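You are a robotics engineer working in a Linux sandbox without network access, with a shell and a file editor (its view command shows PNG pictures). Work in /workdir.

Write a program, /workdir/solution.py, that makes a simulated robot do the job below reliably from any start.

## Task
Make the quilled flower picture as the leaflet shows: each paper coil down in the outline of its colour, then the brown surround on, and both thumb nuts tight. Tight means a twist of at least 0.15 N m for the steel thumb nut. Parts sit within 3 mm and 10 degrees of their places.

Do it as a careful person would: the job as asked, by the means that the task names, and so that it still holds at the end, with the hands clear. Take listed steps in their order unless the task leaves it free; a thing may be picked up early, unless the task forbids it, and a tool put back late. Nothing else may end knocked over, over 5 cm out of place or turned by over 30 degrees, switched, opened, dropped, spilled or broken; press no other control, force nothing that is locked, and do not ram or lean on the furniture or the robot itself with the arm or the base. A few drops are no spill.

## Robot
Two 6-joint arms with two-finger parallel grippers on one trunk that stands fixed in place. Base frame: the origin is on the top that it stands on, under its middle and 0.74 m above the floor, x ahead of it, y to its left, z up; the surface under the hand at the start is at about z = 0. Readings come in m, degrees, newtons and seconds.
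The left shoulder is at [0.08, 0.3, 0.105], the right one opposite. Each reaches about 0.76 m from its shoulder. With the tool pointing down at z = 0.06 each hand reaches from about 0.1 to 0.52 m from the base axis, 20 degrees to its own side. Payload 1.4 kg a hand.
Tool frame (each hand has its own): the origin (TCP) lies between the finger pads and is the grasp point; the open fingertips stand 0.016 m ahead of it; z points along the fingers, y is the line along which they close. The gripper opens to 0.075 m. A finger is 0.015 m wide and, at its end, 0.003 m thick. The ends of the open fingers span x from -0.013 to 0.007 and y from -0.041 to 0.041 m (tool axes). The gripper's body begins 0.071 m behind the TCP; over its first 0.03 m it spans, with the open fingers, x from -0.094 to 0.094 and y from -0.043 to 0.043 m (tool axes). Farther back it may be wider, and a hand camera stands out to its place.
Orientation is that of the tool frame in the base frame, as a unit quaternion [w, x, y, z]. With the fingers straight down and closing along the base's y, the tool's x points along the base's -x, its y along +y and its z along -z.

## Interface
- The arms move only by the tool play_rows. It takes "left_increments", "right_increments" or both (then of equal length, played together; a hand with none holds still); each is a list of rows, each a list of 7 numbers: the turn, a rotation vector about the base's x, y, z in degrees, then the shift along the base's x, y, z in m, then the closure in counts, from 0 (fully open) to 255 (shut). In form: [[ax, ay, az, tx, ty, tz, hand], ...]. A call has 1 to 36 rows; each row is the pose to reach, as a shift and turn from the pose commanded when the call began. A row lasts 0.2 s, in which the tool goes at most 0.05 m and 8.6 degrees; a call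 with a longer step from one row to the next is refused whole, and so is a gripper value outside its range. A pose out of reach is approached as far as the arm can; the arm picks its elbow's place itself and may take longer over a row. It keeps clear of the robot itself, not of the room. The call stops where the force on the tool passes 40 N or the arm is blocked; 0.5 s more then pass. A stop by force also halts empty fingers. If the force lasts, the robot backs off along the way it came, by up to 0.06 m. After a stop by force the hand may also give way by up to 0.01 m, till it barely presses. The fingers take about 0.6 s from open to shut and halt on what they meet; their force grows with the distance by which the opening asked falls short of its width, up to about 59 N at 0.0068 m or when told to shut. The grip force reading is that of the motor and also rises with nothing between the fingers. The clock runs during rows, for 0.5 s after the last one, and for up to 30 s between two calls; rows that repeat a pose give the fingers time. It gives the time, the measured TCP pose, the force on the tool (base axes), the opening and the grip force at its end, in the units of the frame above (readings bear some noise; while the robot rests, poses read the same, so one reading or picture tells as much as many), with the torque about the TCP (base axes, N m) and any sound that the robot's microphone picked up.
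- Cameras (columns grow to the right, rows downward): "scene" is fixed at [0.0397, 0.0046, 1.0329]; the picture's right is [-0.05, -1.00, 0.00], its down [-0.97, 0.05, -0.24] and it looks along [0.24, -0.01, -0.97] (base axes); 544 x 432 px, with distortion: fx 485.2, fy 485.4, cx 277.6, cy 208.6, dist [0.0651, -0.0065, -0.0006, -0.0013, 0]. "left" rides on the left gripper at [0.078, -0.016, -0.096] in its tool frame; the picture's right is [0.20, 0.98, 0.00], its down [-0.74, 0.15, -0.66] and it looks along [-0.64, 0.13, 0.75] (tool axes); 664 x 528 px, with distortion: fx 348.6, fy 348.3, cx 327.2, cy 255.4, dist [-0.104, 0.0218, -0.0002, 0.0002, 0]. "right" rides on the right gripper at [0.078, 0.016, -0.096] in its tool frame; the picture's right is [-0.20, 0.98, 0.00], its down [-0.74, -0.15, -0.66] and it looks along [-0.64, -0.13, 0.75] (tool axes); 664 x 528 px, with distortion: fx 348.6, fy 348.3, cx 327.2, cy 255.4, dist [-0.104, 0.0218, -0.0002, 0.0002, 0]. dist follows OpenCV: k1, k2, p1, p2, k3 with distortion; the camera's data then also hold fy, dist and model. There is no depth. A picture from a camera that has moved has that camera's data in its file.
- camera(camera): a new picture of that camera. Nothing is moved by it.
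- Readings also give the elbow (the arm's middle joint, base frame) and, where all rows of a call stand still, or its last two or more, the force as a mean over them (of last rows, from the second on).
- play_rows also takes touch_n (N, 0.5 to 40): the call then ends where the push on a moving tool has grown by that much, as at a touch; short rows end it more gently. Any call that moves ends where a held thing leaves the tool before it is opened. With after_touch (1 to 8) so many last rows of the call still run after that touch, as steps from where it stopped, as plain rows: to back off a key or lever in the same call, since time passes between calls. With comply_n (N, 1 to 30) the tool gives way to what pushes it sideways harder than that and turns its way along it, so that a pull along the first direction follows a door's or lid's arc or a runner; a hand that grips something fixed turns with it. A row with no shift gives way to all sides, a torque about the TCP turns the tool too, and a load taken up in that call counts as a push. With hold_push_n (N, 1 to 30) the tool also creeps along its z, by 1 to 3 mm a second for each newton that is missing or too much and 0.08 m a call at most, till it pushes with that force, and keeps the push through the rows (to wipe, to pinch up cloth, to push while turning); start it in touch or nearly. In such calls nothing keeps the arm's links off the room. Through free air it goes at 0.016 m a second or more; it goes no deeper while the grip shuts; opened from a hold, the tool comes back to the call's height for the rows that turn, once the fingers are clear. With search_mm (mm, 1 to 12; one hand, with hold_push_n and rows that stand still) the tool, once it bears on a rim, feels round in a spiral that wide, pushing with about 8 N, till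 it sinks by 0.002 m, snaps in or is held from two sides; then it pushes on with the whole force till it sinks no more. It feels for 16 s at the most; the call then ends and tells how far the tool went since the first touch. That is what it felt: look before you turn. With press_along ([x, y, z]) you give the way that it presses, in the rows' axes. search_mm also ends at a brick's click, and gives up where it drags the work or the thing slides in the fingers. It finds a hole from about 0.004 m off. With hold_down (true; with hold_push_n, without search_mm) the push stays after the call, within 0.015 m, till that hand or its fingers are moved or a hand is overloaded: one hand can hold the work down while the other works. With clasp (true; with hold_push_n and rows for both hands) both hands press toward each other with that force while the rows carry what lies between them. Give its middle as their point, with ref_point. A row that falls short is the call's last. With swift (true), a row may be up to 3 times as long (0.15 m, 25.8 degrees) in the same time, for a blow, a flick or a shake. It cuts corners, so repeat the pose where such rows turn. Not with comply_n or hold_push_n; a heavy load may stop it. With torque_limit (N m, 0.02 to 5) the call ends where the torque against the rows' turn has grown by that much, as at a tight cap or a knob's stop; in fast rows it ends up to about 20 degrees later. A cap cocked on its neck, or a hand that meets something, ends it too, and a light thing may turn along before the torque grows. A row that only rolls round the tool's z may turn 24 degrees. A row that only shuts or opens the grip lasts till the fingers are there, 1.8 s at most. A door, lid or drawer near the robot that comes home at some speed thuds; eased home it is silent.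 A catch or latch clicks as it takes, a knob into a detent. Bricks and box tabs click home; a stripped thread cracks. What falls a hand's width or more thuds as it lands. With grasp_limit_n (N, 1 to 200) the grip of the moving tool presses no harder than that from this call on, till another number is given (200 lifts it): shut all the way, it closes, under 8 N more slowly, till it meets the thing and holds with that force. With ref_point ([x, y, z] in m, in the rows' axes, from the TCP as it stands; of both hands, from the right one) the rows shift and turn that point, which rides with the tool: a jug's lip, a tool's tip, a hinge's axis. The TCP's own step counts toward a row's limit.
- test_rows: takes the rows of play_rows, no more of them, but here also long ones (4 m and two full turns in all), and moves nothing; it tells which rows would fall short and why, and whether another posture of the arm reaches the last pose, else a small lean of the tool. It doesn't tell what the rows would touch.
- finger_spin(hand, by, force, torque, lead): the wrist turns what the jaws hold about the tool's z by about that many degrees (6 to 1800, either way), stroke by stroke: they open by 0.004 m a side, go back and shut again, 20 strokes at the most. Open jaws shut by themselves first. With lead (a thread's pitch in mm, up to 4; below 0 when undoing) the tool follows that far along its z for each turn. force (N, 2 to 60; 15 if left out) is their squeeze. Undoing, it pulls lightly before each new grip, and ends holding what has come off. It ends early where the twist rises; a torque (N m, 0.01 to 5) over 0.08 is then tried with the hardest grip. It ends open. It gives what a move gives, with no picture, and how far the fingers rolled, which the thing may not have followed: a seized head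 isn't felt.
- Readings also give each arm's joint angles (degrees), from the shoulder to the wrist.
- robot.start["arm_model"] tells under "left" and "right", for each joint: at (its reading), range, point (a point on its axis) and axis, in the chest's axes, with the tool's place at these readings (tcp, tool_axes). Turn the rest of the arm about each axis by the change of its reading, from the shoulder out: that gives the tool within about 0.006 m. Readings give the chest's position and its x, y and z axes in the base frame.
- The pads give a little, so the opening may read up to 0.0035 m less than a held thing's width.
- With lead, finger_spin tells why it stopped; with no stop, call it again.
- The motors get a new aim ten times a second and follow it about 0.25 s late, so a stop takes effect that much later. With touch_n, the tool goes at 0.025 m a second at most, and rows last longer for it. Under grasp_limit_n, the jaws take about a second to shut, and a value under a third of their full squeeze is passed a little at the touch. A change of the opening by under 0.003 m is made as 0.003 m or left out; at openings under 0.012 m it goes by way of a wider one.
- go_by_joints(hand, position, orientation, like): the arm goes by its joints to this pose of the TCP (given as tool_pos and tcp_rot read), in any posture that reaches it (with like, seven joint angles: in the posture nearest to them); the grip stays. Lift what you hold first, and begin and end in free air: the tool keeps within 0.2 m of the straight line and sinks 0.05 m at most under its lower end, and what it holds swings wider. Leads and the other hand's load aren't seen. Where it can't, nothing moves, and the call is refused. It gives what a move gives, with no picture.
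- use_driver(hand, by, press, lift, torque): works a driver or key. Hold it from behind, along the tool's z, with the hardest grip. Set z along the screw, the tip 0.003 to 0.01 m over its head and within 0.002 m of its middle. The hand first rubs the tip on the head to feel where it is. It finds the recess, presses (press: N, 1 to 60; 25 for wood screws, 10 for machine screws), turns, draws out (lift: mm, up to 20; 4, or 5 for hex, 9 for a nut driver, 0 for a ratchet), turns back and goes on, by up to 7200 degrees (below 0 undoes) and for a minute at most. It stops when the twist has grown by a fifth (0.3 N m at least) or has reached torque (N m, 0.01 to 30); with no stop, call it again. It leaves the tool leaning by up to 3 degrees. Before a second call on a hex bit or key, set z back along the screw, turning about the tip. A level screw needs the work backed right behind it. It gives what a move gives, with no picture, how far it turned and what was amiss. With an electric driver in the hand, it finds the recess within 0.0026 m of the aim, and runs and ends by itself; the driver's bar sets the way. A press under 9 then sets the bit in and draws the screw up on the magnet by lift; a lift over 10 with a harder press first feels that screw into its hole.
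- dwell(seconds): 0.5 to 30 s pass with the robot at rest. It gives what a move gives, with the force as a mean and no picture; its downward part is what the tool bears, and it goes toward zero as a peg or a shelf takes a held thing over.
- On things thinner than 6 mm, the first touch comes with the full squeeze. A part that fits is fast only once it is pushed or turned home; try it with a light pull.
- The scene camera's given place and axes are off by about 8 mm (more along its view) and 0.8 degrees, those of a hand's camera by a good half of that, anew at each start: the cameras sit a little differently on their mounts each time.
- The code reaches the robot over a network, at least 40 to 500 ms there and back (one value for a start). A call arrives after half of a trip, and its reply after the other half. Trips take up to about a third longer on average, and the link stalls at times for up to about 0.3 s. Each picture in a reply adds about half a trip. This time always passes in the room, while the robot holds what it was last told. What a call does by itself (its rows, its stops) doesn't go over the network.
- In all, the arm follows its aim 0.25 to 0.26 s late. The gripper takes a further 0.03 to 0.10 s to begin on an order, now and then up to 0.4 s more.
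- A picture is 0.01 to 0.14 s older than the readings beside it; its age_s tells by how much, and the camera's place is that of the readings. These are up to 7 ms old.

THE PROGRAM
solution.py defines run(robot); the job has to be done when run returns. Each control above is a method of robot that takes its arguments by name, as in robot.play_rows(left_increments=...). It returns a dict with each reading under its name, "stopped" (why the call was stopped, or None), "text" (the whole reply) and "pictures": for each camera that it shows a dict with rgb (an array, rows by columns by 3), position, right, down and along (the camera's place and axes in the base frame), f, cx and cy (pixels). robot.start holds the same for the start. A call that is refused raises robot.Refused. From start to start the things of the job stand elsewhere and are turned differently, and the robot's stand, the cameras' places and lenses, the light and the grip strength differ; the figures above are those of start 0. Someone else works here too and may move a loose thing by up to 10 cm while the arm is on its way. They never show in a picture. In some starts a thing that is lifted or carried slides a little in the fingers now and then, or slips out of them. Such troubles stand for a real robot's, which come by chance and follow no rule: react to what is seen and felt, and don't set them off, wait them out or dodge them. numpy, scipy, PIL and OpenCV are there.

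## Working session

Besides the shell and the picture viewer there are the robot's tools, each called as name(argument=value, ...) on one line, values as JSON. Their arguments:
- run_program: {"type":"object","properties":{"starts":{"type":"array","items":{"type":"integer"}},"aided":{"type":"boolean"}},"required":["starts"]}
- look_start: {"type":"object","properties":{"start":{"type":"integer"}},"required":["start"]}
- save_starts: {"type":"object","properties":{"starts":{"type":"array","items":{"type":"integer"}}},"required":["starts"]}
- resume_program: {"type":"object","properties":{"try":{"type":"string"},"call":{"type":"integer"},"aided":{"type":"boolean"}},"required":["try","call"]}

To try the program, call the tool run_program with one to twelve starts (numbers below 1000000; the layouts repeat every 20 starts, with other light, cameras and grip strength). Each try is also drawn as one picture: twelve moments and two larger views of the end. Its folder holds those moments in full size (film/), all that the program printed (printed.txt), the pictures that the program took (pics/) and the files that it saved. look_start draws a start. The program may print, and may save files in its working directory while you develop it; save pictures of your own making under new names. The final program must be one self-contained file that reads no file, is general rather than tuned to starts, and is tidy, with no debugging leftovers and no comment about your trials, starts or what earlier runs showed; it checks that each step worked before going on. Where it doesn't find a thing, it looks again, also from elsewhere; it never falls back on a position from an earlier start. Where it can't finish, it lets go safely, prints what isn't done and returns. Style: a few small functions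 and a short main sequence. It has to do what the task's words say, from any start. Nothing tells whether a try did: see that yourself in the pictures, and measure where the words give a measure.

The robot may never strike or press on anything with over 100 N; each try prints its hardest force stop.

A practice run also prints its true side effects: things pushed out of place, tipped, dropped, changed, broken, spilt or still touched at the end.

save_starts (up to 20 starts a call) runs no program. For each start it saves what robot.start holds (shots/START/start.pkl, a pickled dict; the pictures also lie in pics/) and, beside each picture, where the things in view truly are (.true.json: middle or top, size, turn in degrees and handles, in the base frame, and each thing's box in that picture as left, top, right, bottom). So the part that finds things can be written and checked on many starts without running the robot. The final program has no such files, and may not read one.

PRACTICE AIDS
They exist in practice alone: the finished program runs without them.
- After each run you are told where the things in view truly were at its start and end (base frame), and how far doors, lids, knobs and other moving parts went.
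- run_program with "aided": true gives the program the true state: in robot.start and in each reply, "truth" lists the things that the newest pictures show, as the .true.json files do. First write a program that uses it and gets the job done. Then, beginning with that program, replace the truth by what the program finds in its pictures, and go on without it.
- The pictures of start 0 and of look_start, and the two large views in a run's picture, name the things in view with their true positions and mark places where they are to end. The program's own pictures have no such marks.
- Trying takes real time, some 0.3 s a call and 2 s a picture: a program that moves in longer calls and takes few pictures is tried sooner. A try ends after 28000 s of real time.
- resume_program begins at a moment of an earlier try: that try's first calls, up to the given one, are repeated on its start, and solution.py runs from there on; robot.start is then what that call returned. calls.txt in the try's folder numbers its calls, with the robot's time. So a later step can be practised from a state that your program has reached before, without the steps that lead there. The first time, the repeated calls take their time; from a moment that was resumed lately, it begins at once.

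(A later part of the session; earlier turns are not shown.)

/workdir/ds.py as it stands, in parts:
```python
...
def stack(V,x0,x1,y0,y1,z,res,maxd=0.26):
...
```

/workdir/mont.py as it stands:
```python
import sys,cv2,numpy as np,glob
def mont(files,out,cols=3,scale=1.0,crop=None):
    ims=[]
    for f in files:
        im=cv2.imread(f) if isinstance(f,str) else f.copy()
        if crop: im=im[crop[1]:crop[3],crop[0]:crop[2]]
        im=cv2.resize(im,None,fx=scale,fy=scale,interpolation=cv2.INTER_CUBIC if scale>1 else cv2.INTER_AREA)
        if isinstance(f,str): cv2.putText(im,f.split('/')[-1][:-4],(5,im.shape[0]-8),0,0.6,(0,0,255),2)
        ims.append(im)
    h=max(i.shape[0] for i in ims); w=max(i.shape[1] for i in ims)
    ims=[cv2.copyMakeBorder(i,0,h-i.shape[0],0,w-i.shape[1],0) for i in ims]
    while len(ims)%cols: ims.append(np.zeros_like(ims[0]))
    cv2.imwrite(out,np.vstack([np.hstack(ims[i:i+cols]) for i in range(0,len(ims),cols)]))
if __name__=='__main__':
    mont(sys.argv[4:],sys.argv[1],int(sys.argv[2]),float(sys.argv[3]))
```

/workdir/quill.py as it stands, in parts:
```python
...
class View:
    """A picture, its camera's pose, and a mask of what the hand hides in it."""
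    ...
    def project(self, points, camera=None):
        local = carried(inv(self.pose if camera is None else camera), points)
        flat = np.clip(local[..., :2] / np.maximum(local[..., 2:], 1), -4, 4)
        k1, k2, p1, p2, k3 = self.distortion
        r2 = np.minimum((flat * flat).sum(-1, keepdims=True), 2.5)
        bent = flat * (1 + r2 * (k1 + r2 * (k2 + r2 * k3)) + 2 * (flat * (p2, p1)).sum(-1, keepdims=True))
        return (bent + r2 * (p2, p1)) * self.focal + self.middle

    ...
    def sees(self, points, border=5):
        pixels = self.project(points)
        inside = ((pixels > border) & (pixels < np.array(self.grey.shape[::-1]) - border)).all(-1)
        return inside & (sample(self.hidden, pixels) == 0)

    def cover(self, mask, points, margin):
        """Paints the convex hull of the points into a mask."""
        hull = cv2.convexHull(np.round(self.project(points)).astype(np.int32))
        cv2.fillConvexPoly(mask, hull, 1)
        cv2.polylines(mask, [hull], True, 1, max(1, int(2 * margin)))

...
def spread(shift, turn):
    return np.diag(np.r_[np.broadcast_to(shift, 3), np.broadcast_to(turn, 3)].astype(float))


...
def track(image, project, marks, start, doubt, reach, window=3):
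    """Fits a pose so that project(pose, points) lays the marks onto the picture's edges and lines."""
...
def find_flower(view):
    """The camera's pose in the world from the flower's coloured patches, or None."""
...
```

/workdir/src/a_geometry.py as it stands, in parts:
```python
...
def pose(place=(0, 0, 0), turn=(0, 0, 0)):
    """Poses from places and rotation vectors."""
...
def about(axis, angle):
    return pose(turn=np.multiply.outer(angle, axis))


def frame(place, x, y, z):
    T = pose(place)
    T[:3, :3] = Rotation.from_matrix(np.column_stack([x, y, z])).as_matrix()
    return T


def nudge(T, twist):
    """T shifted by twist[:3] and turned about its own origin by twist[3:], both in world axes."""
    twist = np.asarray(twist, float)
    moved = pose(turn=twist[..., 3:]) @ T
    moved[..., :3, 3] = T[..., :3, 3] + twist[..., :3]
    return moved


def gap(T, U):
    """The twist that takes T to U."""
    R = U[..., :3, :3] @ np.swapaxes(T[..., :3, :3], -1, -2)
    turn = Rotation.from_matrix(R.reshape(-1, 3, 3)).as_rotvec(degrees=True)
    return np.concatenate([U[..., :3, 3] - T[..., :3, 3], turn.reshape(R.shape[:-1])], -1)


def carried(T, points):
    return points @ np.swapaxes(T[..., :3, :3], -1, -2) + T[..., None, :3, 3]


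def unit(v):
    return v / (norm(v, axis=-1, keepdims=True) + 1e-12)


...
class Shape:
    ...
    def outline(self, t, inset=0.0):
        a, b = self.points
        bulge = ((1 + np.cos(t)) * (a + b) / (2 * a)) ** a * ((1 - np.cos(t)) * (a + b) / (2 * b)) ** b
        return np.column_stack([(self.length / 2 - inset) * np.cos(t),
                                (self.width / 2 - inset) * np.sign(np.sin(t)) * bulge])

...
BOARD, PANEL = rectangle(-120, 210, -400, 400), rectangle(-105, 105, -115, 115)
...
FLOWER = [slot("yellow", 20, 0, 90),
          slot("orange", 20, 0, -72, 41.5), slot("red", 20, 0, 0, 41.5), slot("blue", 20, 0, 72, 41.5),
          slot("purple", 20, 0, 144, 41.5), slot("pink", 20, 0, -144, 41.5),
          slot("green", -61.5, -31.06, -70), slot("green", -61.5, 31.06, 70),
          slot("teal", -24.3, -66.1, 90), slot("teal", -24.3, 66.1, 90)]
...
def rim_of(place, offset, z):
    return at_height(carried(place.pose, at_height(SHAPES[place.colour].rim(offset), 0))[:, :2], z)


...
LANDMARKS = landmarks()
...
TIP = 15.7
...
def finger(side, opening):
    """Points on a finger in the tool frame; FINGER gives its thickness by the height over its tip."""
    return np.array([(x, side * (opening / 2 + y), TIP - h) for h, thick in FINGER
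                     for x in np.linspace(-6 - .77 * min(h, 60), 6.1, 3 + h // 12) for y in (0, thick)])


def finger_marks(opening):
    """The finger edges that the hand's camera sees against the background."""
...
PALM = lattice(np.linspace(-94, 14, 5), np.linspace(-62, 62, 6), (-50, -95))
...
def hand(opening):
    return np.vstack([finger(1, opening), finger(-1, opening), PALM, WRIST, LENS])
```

View /workdir/v/a.png

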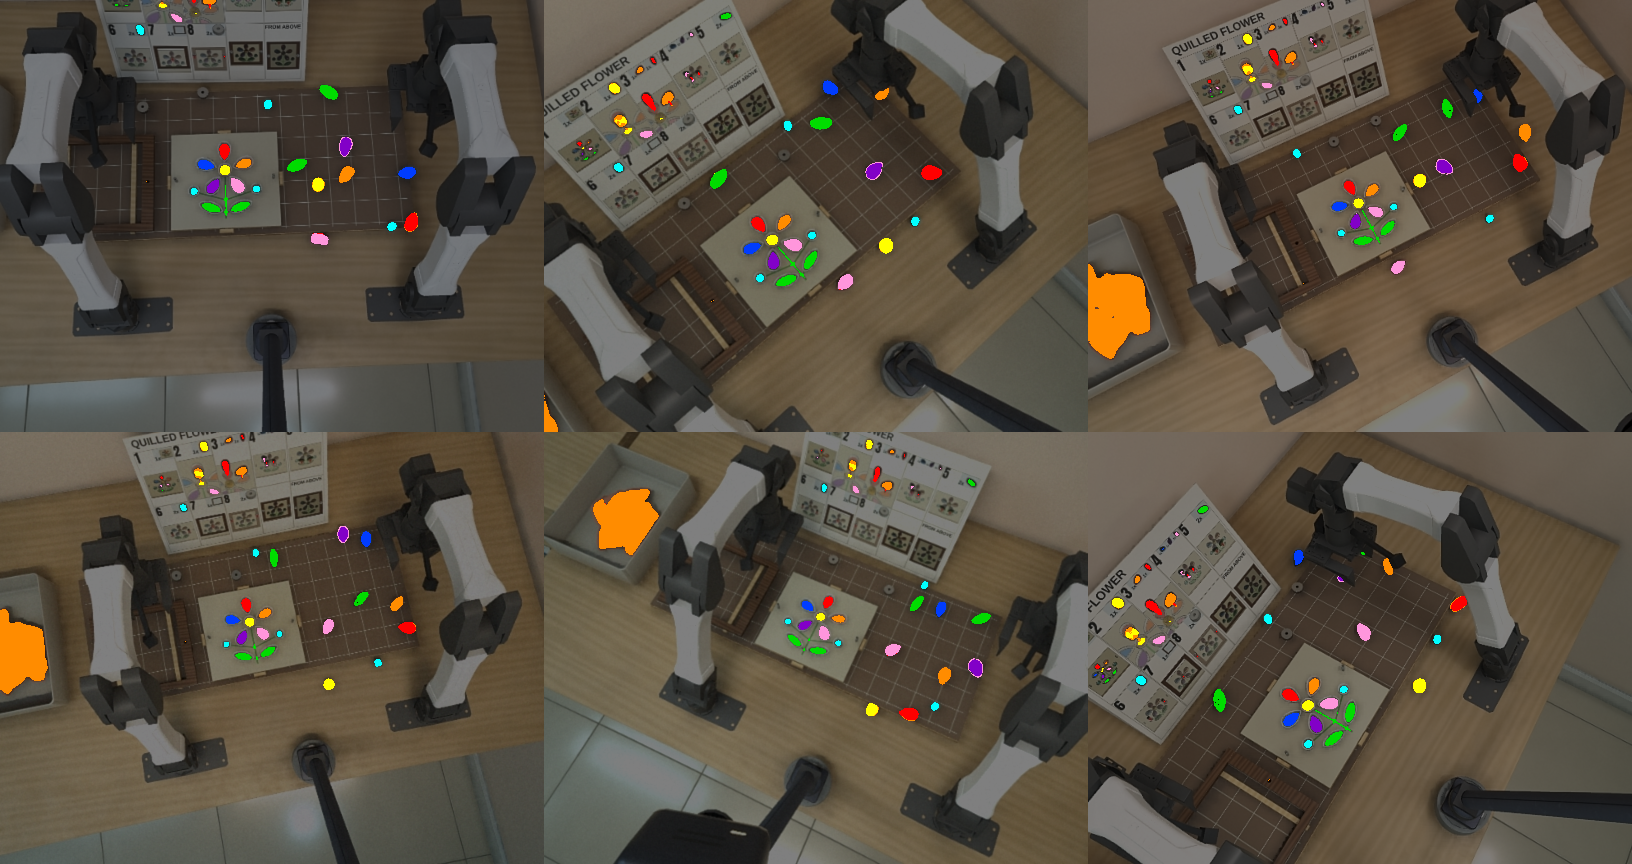

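```bash
cd /workdir && cat > src/c_arm.py <<'E'
# ---------------------------------------------------------------- what stands in the way

class Ground:
    """A height map of the bench."""
    CELL, CORNER = 2, np.array([-600, -950])

    def __init__(self):
        self.map = np.zeros((600, 950), np.float32)

    def add(self, points, top, margin=0):
        cells = np.round((np.asarray(points)[:, :2] - self.CORNER) / self.CELL).astype(np.int32)
        hull = cv2.convexHull(np.ascontiguousarray(cells[:, ::-1]))
        mask = cv2.fillConvexPoly(np.zeros(self.map.shape, np.uint8), hull, 1)
        if margin:
            cv2.polylines(mask, [hull], True, 1, round(2 * margin / self.CELL))
        np.maximum(self.map, top, out=self.map, where=mask > 0)

    def height(self, points):
        cells = np.round((points[..., :2] - self.CORNER) / self.CELL).astype(int)
        return self.map[cells[..., 0].clip(0, self.map.shape[0] - 1), cells[..., 1].clip(0, self.map.shape[1] - 1)]

    def clearance(self, T, points):
        points = carried(T, points)
        return (points[..., 2] - self.height(points)).min(-1)

    def hides(self, points, eye):
        rays = eye - points
        over = points + np.multiply.outer([1.5, 4, 7, 11, 16, 22, 30], rays / np.maximum(rays[:, 2:], 1))
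        return (self.height(over) > over[..., 2]).any(0)

    def hit(self, view, pixel, above):
        """Where a pixel's ray first comes within a height of the ground."""
        ray = view.rays(pixel)[0]
        heights = np.arange(min(300, view.pose[2, 3] - 20), -1, -1.)
        points = view.pose[:3, 3] + np.outer((heights - view.pose[2, 3]) / min(ray[2], -.05), ray)
        return points[np.argmax(heights <= self.height(points) + above)]


# ---------------------------------------------------------------- the arms

UPPER_ARM, FOREARM, ELBOW_BEND = 264, 252.3, 13.76
CHAIN = (((0, 0, 0), 2, 0), ((20, 0, 0), 1, 0), ((0, 0, UPPER_ARM), 1, -ELBOW_BEND), ((0, 0, FOREARM), 1, ELBOW_BEND),
         ((0, 0, 73.7), 0, -90), ((0, 0, 0), 2, 0))
FLANGE = pose((44, 0, 166.7))
LOWEST, HIGHEST = np.array([(-110, -60, 25, -88, 2, -118), (110, 118, 175, 88, 178, 118)])
DOWN = about(Y, 180)
FULL_OPENING, CRUISE = 75, 76


class Setback(Exception):
    """A step did not go as planned; the job goes on from what is seen then."""


def links(root, joints):
    chain = [np.broadcast_to(root, joints.shape[:-1] + (4, 4))]
    for i, (offset, axis, zero) in enumerate(CHAIN):
        chain.append(chain[-1] @ pose(offset, np.multiply.outer(joints[..., i] + zero, AXES[axis])))
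    return chain + [chain[-1] @ FLANGE]


def joints_for(tool):
    """The joint angles for tool poses in the arm's own frame, and their least room to a limit."""
    wrist = tool @ inv(FLANGE)
    swing = np.arctan2(wrist[..., 1, 3], wrist[..., 0, 3])
    M = about(Z, -np.degrees(swing)) @ wrist
    pitch = np.arctan2(M[..., 0, 2], M[..., 2, 2]) % (2 * np.pi)
    out, up = M[..., 0, 3] - 20 - 73.7 * np.sin(pitch), M[..., 2, 3] - 73.7 * np.cos(pitch)
    bend = np.arccos(np.clip((out ** 2 + up ** 2 - UPPER_ARM ** 2 - FOREARM ** 2) / (2 * UPPER_ARM * FOREARM), -1, 1))
    lean = np.arctan2(out, up) - np.arctan2(FOREARM * np.sin(bend), UPPER_ARM + FOREARM * np.cos(bend))
    joints = np.degrees(np.stack([swing, lean, bend, pitch - lean - bend, np.arccos(np.clip(M[..., 1, 2], -1, 1)),
                                  np.arctan2(M[..., 1, 0], M[..., 1, 1])], -1)) + (0, 0, ELBOW_BEND, -ELBOW_BEND, 0, 0)
    return joints, np.minimum(joints - LOWEST, HIGHEST - joints).min(-1)


class Arm:
    """An arm with its camera, and a filter for the gap between its readings and its true pose.

    The filter holds a twist of each link, each joint's sag and backlash, and a passing error of the tool."""
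    LINK_DOUBT = [(20, 20, 8, .7, .7, 1.5)] + [np.r_[2, 2, 2, .3 + 2.7 * AXES[axis]] for _, axis, _ in CHAIN]
    PASSING = np.array([.6, .6, .6, .15, .15, .15])

    def __init__(self, robot, side, base):
        self.robot, self.side, self.base = robot, side, base
        self.outward = 1 if side == "left" else -1
        self.root = base @ pose((60, 300 * self.outward, 105))
        self.state = np.zeros(60)
        self.covariance = np.diag(np.r_[np.ravel(self.LINK_DOUBT), [.57] * 6, [.17] * 6, self.PASSING] ** 2)
        self.joints, self.backlash = None, np.zeros(6)
        self.closure, self.tint, self.parked = 0, (0, 0), False
        self.take_readings(robot.start)
        self.given_mount = self.mount = inv(self.read) @ base @ View(robot.start["pictures"][side]).pose
        self.mount_covariance = spread(4.5, .35) ** 2

    def take_readings(self, reply):
        w, x, y, z = reply[self.side + "_tcp_rot"]
        turn = Rotation.from_quat([x, y, z, w]).as_rotvec(degrees=True)
        self.read = self.base @ pose(1000 * np.array(reply[self.side + "_tool_pos"]), turn)
        self.opening = 1000 * reply[self.side + "_grip_width"]
        joints = np.delete(reply[self.side + "_joint angles"], 2)
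        if self.joints is not None:
            self.backlash = np.clip(self.backlash + (joints - self.joints) / .2, -1, 1)
            self.forget(.15 + norm(joints - self.joints) / 25)
        self.joints, self.reply = joints, reply

    def forget(self, amount):
        keep = np.r_[np.ones(54), np.full(6, np.exp(-amount))]
        self.state *= keep
        self.covariance *= np.outer(keep, keep)
        self.covariance[54:, 54:] += np.diag((1 - keep[-1] ** 2) * self.PASSING ** 2)

    def effects(self, joints):
        """How each entry of the filter's state twists the tool."""
        *chain, tool = links(self.root, joints)
        twists = np.zeros(joints.shape[:-1] + (7, 6, 6))
        for i, link in enumerate(chain):
            twists[..., i, :3, :3] = twists[..., i, 3:, 3:] = link[..., :3, :3]
            twists[..., i, :3, 3:] = np.radians(np.cross(link[..., :3, :3], (tool - link)[..., :3, 3:], axis=-2))
        jacobian = np.stack([twists[..., i + 1, :, 3 + axis] for i, (_, axis, _) in enumerate(CHAIN)], -1)
        masses = ((1.2, chain[2], chain[3], 2), (1, chain[3], chain[4], 3), (.5, chain[5], chain[5], 4),
                  (.9, chain[6], tool, 6))
        torque = np.stack([sum(-.0098 * kg * np.cross(jacobian[..., 3:, j], ((a + b) / 2 - chain[j + 1])[..., :3, 3])[..., 2]
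                               for kg, a, b, link in masses if link > j) for j in range(6)], -1)
        return np.concatenate([*np.moveaxis(twists, -3, 0), jacobian * torque[..., None, :], jacobian * self.backlash,
                               np.broadcast_to(np.eye(6), jacobian.shape)], -1)

    @property
    def tool(self):
        return nudge(self.read, self.effects(self.joints) @ self.state)

    def solve(self, tool):
        """The readings and joint angles that truly give these tool poses, and the room to the limits."""
        read = tool
        for _ in range(3):
            joints = joints_for(inv(self.root) @ read)[0]
            read = nudge(tool, -self.effects(joints) @ self.state)
        return (read,) + joints_for(inv(self.root) @ read)

    # ---- looking

    def picture(self):
        view = View(self.robot.camera(camera=self.side)["pictures"][self.side], self.tint)
        self.read = self.base @ view.pose @ inv(self.given_mount)
        self.place_camera(view)
        return view

    def place_camera(self, view):
        view.pose, view.hidden[:] = self.mount, 0
        for part in finger(1, self.opening), finger(-1, self.opening), PALM:
            view.cover(view.hidden, part, 3)
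        view.pose = self.tool @ self.mount

    def measure_mount(self, view):
        """Finds where the camera truly sits on the hand, from the fingers' outline."""
        fits = [track(view.log[..., 0], lambda T, points: view.project(points, T), finger_marks(self.opening),
                      self.mount @ pose(depth * Z), np.linalg.cholesky(self.mount_covariance), 40)
                for depth in np.array([-2, -1, 0, 1, 2]) * np.sqrt(self.mount_covariance[2, 2])]
        best = max(fits, key=lambda fit: fit.score)
        if best.found.mean() < .6:
            return False
        self.mount, self.mount_covariance = best.pose, best.covariance + spread(.3, .02) ** 2
        self.place_camera(view)
        return True

    def locate_camera(self, view, ground, start=None):
        """Matches the landmarks in a picture and teaches the filter; tells whether that worked."""
        tool, effects = self.tool, self.effects(self.joints)
        expected = effects @ self.covariance @ effects.T
        start = tool if start is None else start
        view.pose = start @ self.mount
        marks = LANDMARKS[view.sees(LANDMARKS[:, 0]) & (norm(LANDMARKS[:, 0] - view.pose[:3, 3], axis=1) < 450)]
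        marks = marks[~ground.hides(marks[:, 0], view.pose[:3, 3])]
        worked = len(marks) > 40
        if worked:
            reach = np.clip(8 + 5 * np.sqrt(np.trace(expected[:3, :3])), 12, 40)
            fit = track(view.log[..., 2], lambda T, points: view.project(points, T @ self.mount), marks, start,
                        np.linalg.cholesky(expected), reach, 5)
            worked = fit.found.sum() > 30 and fit.found.mean() > .4
        if worked:
            gain = self.covariance @ effects.T @ inv(expected)
            self.state += gain @ gap(tool, fit.pose)
            self.covariance -= gain @ (expected - fit.covariance) @ gain.T
        view.pose = self.tool @ self.mount
        return worked

    # ---- moving

    def call(self, control, **arguments):
        try:
            self.take_readings(getattr(self.robot, control)(**arguments))
        except self.robot.Refused as refusal:
            raise Setback(f"{control} was refused: {refusal}") from None
        return self.reply

    def play(self, twists, **options):
        """Plays twists from the present pose as rows."""
        rows = [[*(twist[3:] @ self.base[:3, :3]), *(twist[:3] @ self.base[:3, :3] / 1000), self.closure]
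                for twist in np.asarray(twists, float)]
        reply = self.call("play_rows", **{self.side + "_increments": np.array(rows).tolist()}, **options)
        if not options and (reply["stopped"] or "out of reach" in reply["text"]):
            raise Setback(f"the {self.side} arm stopped: {reply['stopped'] or 'out of reach'}")
        return reply

    def follow(self, path, pace, **options):
        """Goes through tool poses in straight legs of at most pace mm a row."""
        rows, start = [self.read], self.read
        for read, step in zip(self.solve(np.array(path))[0], np.broadcast_to(pace, len(path))):
            twist = gap(rows[-1], read)
            count = int(max(norm(twist[:3]) / step, norm(twist[3:]) / 7.5)) + 1
            rows.extend(nudge(rows[-1], np.outer(np.arange(1, count + 1) / count, twist)))
        rows, self.parked = np.array(rows[1:] + rows[-1:]), False
        for part in np.array_split(rows, (len(rows) + 21) // 22):
            self.play(gap(start, part), **options)
            start = part[-1]

    def glide(self, tool, pace=8, **options):
        self.follow([tool], pace, **options)

    def lifted(self, tools):
        """The poses raised to cruising height, leaning outward as far as the reach demands."""
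        tools = nudge(tools, np.outer(np.maximum(0, CRUISE - (tools @ pose(TIP * Z))[:, 2, 3]), np.r_[Z, 0, 0, 0]))
        axes = unit(np.cross((tools - self.root)[:, :3, 3], Z))
        options = nudge(tools, np.multiply.outer(np.arange(0, 31, 3), np.hstack([0 * axes, axes])))
        return options[np.minimum(self.solve(options)[2], 2).argmax(0), np.arange(len(tools))]

    def route(self, stations):
        """Tool poses along straight lines between joint angles."""
        joints = np.vstack([np.linspace(a, b, int(np.abs(b - a).sum() / 14) + 2)[1:]
                            for a, b in zip(stations, stations[1:])])
        return self.lifted(nudge(links(self.root, joints)[-1], self.effects(joints) @ self.state))

    def travel(self, tool, ground, opening=None):
        """Rises, crosses at cruising height, drawn in if something is in the way, and comes down."""
        if opening is not None:
            self.closure = 255 * (1 - min(opening / FULL_OPENING, 1))
        ends = self.lifted(np.array([self.tool, tool]))
        first, last = self.solve(ends)[1]
        tucked = [np.array([end[0], 0, 95, 78, 90, end[5]]) for end in (first, last)]
        routes = [self.route([first, *via, last]) for via in ([], tucked[:1], tucked[1:], tucked)]
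        points = hand(max(self.opening, opening or 0))
        route = max(routes, key=lambda tools: min(ground.clearance(tools, points).min(), 0))
        self.follow([ends[0], *route, tool], [12] + [35] * len(route) + [12])

    def open_to(self, opening):
        self.closure = 255 * (1 - min(opening / FULL_OPENING, 1))
        self.play(np.zeros((2, 6)))

    def grip(self, force):
        self.closure = 255
        self.play(np.zeros((3, 6)), grasp_limit_n=force)


E
cat src/a_geometry.py src/b_vision.py src/c_arm.py > quill.py
cat > t14.py <<'E'
from quill import *
import pickle, json, time
np.set_printoptions(suppress=True,linewidth=200,precision=2)
class Rb: pass
for s in range(0,20,4):
    st=pickle.load(open(f'shots/{s}/start.pkl','rb')); r=Rb(); r.start=st
    for side in('left','right'):
        a=Arm(r,side,np.eye(4)); v=View(st['pictures'][side]); t=time.time(); ok=a.measure_mount(v)
        print(s,side,gap(links(a.root,a.joints)[-1],a.read),joints_for(inv(a.root)@a.read)[0]-a.joints,ok,gap(a.given_mount,a.mount),np.sqrt(np.diag(a.mount_covariance))[:3],round(time.time()-t,2))
print(st['arm_model']['left']['range'])
good=pickle.load(open('good.pkl','rb'))
for s in (0,7,9,12):
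  L=pickle.load(open(f'runs/005_start{s}/log.pkl','rb')); st=L[0][1]; r=Rb(); r.start=st
  pc=np.array([t for t in st['truth'] if t['name']=='picture panel'][0]['centre'])*1000; pc[2]=0
  g=Ground(); g.add(BOARD,16); g.add(PANEL,28)
  for p in FLOWER: g.add(rim_of(p,3,35),35)
  for side in('left','right'):
    a=Arm(r,side,pose(-pc+(12,-15,0))); a.measure_mount(View(st['pictures'][side])); first=True; E=[];P=[];bad=0; t=time.time()
    for i,e in enumerate(L):
        if e[0]!='pic' or e[2]!=side: continue
        a.take_readings(e[4]); r.camera=lambda camera:{'pictures':{camera:e[3]}}
        v=a.picture(); pred=v.pose; start=None
        if first:
            c=find_flower(v)
            if c is None: continue
            start=c@inv(a.mount); first=False
        ok=a.locate_camera(v,g,start); bad+=not ok
        if (s,i) in good:
            T=frame(good[s,i][0]*1000-pc,*good[s,i][1].T)@inv(a.mount); E.append(gap(T,v.pose@inv(a.mount))); P.append(gap(T,pred@inv(a.mount)))
    E=np.array(E);P=np.array(P)
    if len(E): print(s,side,len(E),'bad',bad,'post',np.median(E,0),np.abs(E).max(0),'pred',norm(P[:,:3],axis=1)[:14].round(0),round(time.time()-t,1))
E
python3 t14.py
```

```text
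0 left [ 0.09 -4.   -0.27 -0.43  0.04  0.21] [-0.39  0.06 -0.02 -0.    0.43 -0.6 ] True [ 1.47 -2.32 -4.   -0.03 -0.2  -0.47] [0.43 0.49 0.41] 0.03
0 right [-0.51 -0.09  0.52  0.03 -0.02 -0.01] [-0.03 -0.13  0.07  0.05 -0.03 -0.01] True [-4.04 -2.83  9.72  0.56  0.17 -0.33] [0.39 0.46 0.38] 0.03
4 left [-0.04 -3.98  0.17 -0.21  0.01  0.31] [-0.47  0.01 -0.05  0.05  0.22 -0.78] True [ 4.55 -1.28 -1.23  0.14 -0.34  0.27] [0.42 0.49 0.41] 0.03
4 right [ 0.19  0.03  0.42  0.03 -0.13  0.09] [ 0.   -0.07 -0.01 -0.05 -0.03 -0.08] True [-2.32  1.24  4.4   0.17 -0.15 -0.14] [0.4  0.47 0.39] 0.03
8 left [-0.13 -4.97  0.25 -0.43 -0.05  0.21] [-0.53 -0.08  0.04 -0.01  0.43 -0.75] True [ 5.23 -6.62 -1.52 -0.54  0.24 -0.1 ] [0.43 0.48 0.42] 0.03
8 right [-0.22  0.16  0.23  0.03  0.01  0.07] [ 0.02 -0.04  0.    0.05 -0.03 -0.05] True [-0.5  -4.99  5.87 -0.01  0.11 -0.22] [0.4  0.48 0.39] 0.03
12 left [-0.33 -3.78 -0.27 -0.22  0.06  0.43] [-0.42 -0.02  0.11 -0.03  0.21 -0.85] True [ 1.53  2.09  1.88  0.15 -0.1  -0.05] [0.41 0.49 0.4 ] 0.03
12 right [ 0.03 -0.21  0.26  0.03 -0.03  0.01] [-0.04 -0.02 -0.04  0.03 -0.03 -0.06] True [-2.13 -0.9   7.58  0.25  0.25  0.15] [0.39 0.46 0.38] 0.03
16 left [-0.16 -4.96 -0.15 -0.43  0.1   0.21] [-0.53  0.06 -0.03  0.07  0.43 -0.75] True [ 3.6  -1.04 -7.69  0.04  0.21 -0.16] [0.43 0.51 0.42] 0.03
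16 right [ 0.    0.32  0.33  0.01 -0.04 -0.03] [ 0.04 -0.04 -0.03  0.02 -0.01  0.07] True [-3.99 -0.85  2.59 -0.11 -0.4   0.48] [0.39 0.48 0.38] 0.03
[[-148.0, 173.0], [-88.0, 118.0], [0.0, 0.0], [2.0, 175.0], [-88.0, 88.0], [2.0, 178.0], [-118.0, 118.0]]
0 left 42 bad 0 post [-0.34 -0.5  -0.02  0.01  0.03  0.01] [0.87 0.98 0.68 0.21 0.25 0.19] pred [27.  2. 12.  8.  4.  1.  1.  2.  6.  5.  6.  4.  1.  1.] 1.3
0 right 39 bad 0 post [-0.34 -0.37  0.01 -0.01  0.   -0.01] [0.6  0.5  0.27 0.13 0.13 0.15] pred [3. 0. 1. 1. 1. 3. 0. 0. 2. 1. 1. 1. 1. 1.] 1.4
7 left 37 bad 0 post [-0.18 -0.6  -0.    0.03  0.03  0.04] [0.64 0.96 0.41 0.1  0.14 0.16] pred [17.  8.  9.  5.  2.  1.  1.  2.  6.  2.  1.  2.  1.  1.] 1.4
7 right 41 bad 0 post [-0.32 -0.36  0.04 -0.    0.01 -0.02] [0.6  0.52 0.29 0.13 0.22 0.08] pred [23.  9.  2.  2.  1.  1.  1.  1.  2.  1.  2.  0.  1.  1.] 1.3
9 left 41 bad 0 post [-0.16 -0.49 -0.09 -0.   -0.05  0.02] [0.71 0.85 0.78 0.21 0.21 0.12] pred [11.  3. 10.  2.  2.  1.  2.  3.  8.  8.  2.  1.  1.  0.] 1.3
9 right 33 bad 0 post [-0.33 -0.38 -0.01  0.    0.01 -0.02] [0.54 0.51 0.27 0.1  0.22 0.09] pred [20.  3.  2.  1.  1.  2.  1.  2.  1.  3.  1.  1.  0.  1.] 2.4
12 left 37 bad 0 post [-0.17 -0.42 -0.12  0.01 -0.02  0.02] [0.75 1.13 2.22 0.62 0.58 0.18] pred [26.  6.  4.  4.  5.  4.  2.  1.  0.  0.  2.  2.  5.  3.] 1.3
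12 right 31 bad 7 post [-0.33 -0.44  0.04  0.03  0.    0.01] [13.86 13.82  3.1   1.03  0.58  3.09] pred [15. 16. 16. 15. 15. 19. 22.  3.  2.  0.  1.  1.  1.  1.] 2.2
```

```bash
cd /workdir && cat > dbg.py <<'E'
import numpy as np, cv2
from mont import mont
def draw(view,pts=None,ok=None,scale=1,im=None,col=None):
    if im is None: im=cv2.resize(np.ascontiguousarray(view.rgb[...,::-1].clip(0,255).astype(np.uint8)),None,fx=scale,fy=scale,interpolation=cv2.INTER_CUBIC)
    if pts is not None:
        px=(view.project(pts)+.5)*scale-.5
        for i,p in enumerate(px):
            cv2.circle(im,(int(p[0]*16),int(p[1]*16)),12,col or ((0,0,255) if ok is not None and not ok[i] else (255,0,0)),-1,cv2.LINE_AA,4)
    return im
def crop(view,im,centre,scale,half=70):
    u,v=(view.project(np.array([centre]))[0]*scale).astype(int); h=int(half*scale)
    return cv2.copyMakeBorder(im,h,h,h,h,0)[max(v,0):max(v,0)+2*h,max(u,0):max(u,0)+2*h]
E
cat > t15.py <<'E'
from quill import *
import pickle; from dbg import *
np.set_printoptions(suppress=True,linewidth=200,precision=2)
class Rb: pass
s=12; side='right'
L=pickle.load(open(f'runs/005_start{s}/log.pkl','rb')); st=L[0][1]; r=Rb(); r.start=st
for k in('left','right'): print(np.array(st['arm_model'][k]['point']),np.array(st['arm_model'][k]['axis']),st['arm_model'][k]['tcp'])
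pc=np.array([t for t in st['truth'] if t['name']=='picture panel'][0]['centre'])*1000; pc[2]=0
a=Arm(r,'left',np.eye(4)); G=[]
for e in L:
    if e[0]=='pic' and e[2]=='left': a.take_readings(e[4]); G.append(gap(links(a.root,a.joints)[-1],a.read))
print(np.array(G)[:8])
a=Arm(r,side,pose(-pc+(12,-15,0))); a.measure_mount(View(st['pictures'][side])); ims=[]
for i,e in enumerate(L):
    if e[0]!='pic' or e[2]!=side: continue
    a.take_readings(e[4]); r.camera=lambda camera:{'pictures':{camera:e[3]}}
    v=a.picture(); c=find_flower(v)
    if c is None: continue
    v.pose=c; im=draw(v,LANDMARKS[v.sees(LANDMARKS[:,0]),0]); im[v.hidden>0]//=2; ims.append(im)
mont(ims[:4],'v/a.png',2)
E
python3 t15.py
```

```text
[[ 0.06  0.3  -0.04]
 [ 0.08  0.3   0.  ]
 [ 0.08  0.3   0.  ]
 [ 0.19  0.3   0.24]
 [ 0.44  0.3   0.25]
 [ 0.48  0.3   0.17]
 [ 0.44  0.3   0.14]] [[ 0.    0.   -1.  ]
 [ 0.    1.    0.  ]
 [ 0.    0.    0.  ]
 [ 0.    1.    0.  ]
 [ 0.    1.    0.  ]
 [ 1.   -0.    0.01]
 [-0.01  0.    1.  ]] [0.3995, 0.2981, 0.0078]
[[ 0.06 -0.3  -0.04]
 [ 0.08 -0.3   0.  ]
 [ 0.08 -0.3   0.  ]
 [ 0.19 -0.3   0.24]
 [ 0.44 -0.3   0.27]
 [ 0.48 -0.3   0.19]
 [ 0.44 -0.3   0.16]] [[ 0.  0.  1.]
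 [-0.  1.  0.]
 [ 0.  0.  0.]
 [-0.  1.  0.]
 [-0.  1.  0.]
 [-1. -0. -0.]
 [ 0.  0. -1.]] [0.3988, -0.2977, 0.0257]
[[  -0.16 -486.74    0.17    0.39    0.1   111.75]
 [  -0.2  -489.19   -0.17   -0.35   -0.02   58.17]
 [  -0.03 -390.23    0.16   -0.32    0.01 -150.96]
 [   0.04 -380.58    0.18  -30.6    -0.06   12.05]
 [  -0.22 -381.87    0.04  -30.89   -0.03   12.08]
 [  -0.   -382.46    0.44  -30.65   -0.06   12.24]
 [  -0.12 -378.6     0.06  -30.87    0.05   12.5 ]
 [  -0.23 -381.37    0.18  -30.89   -0.03   12.08]]
```

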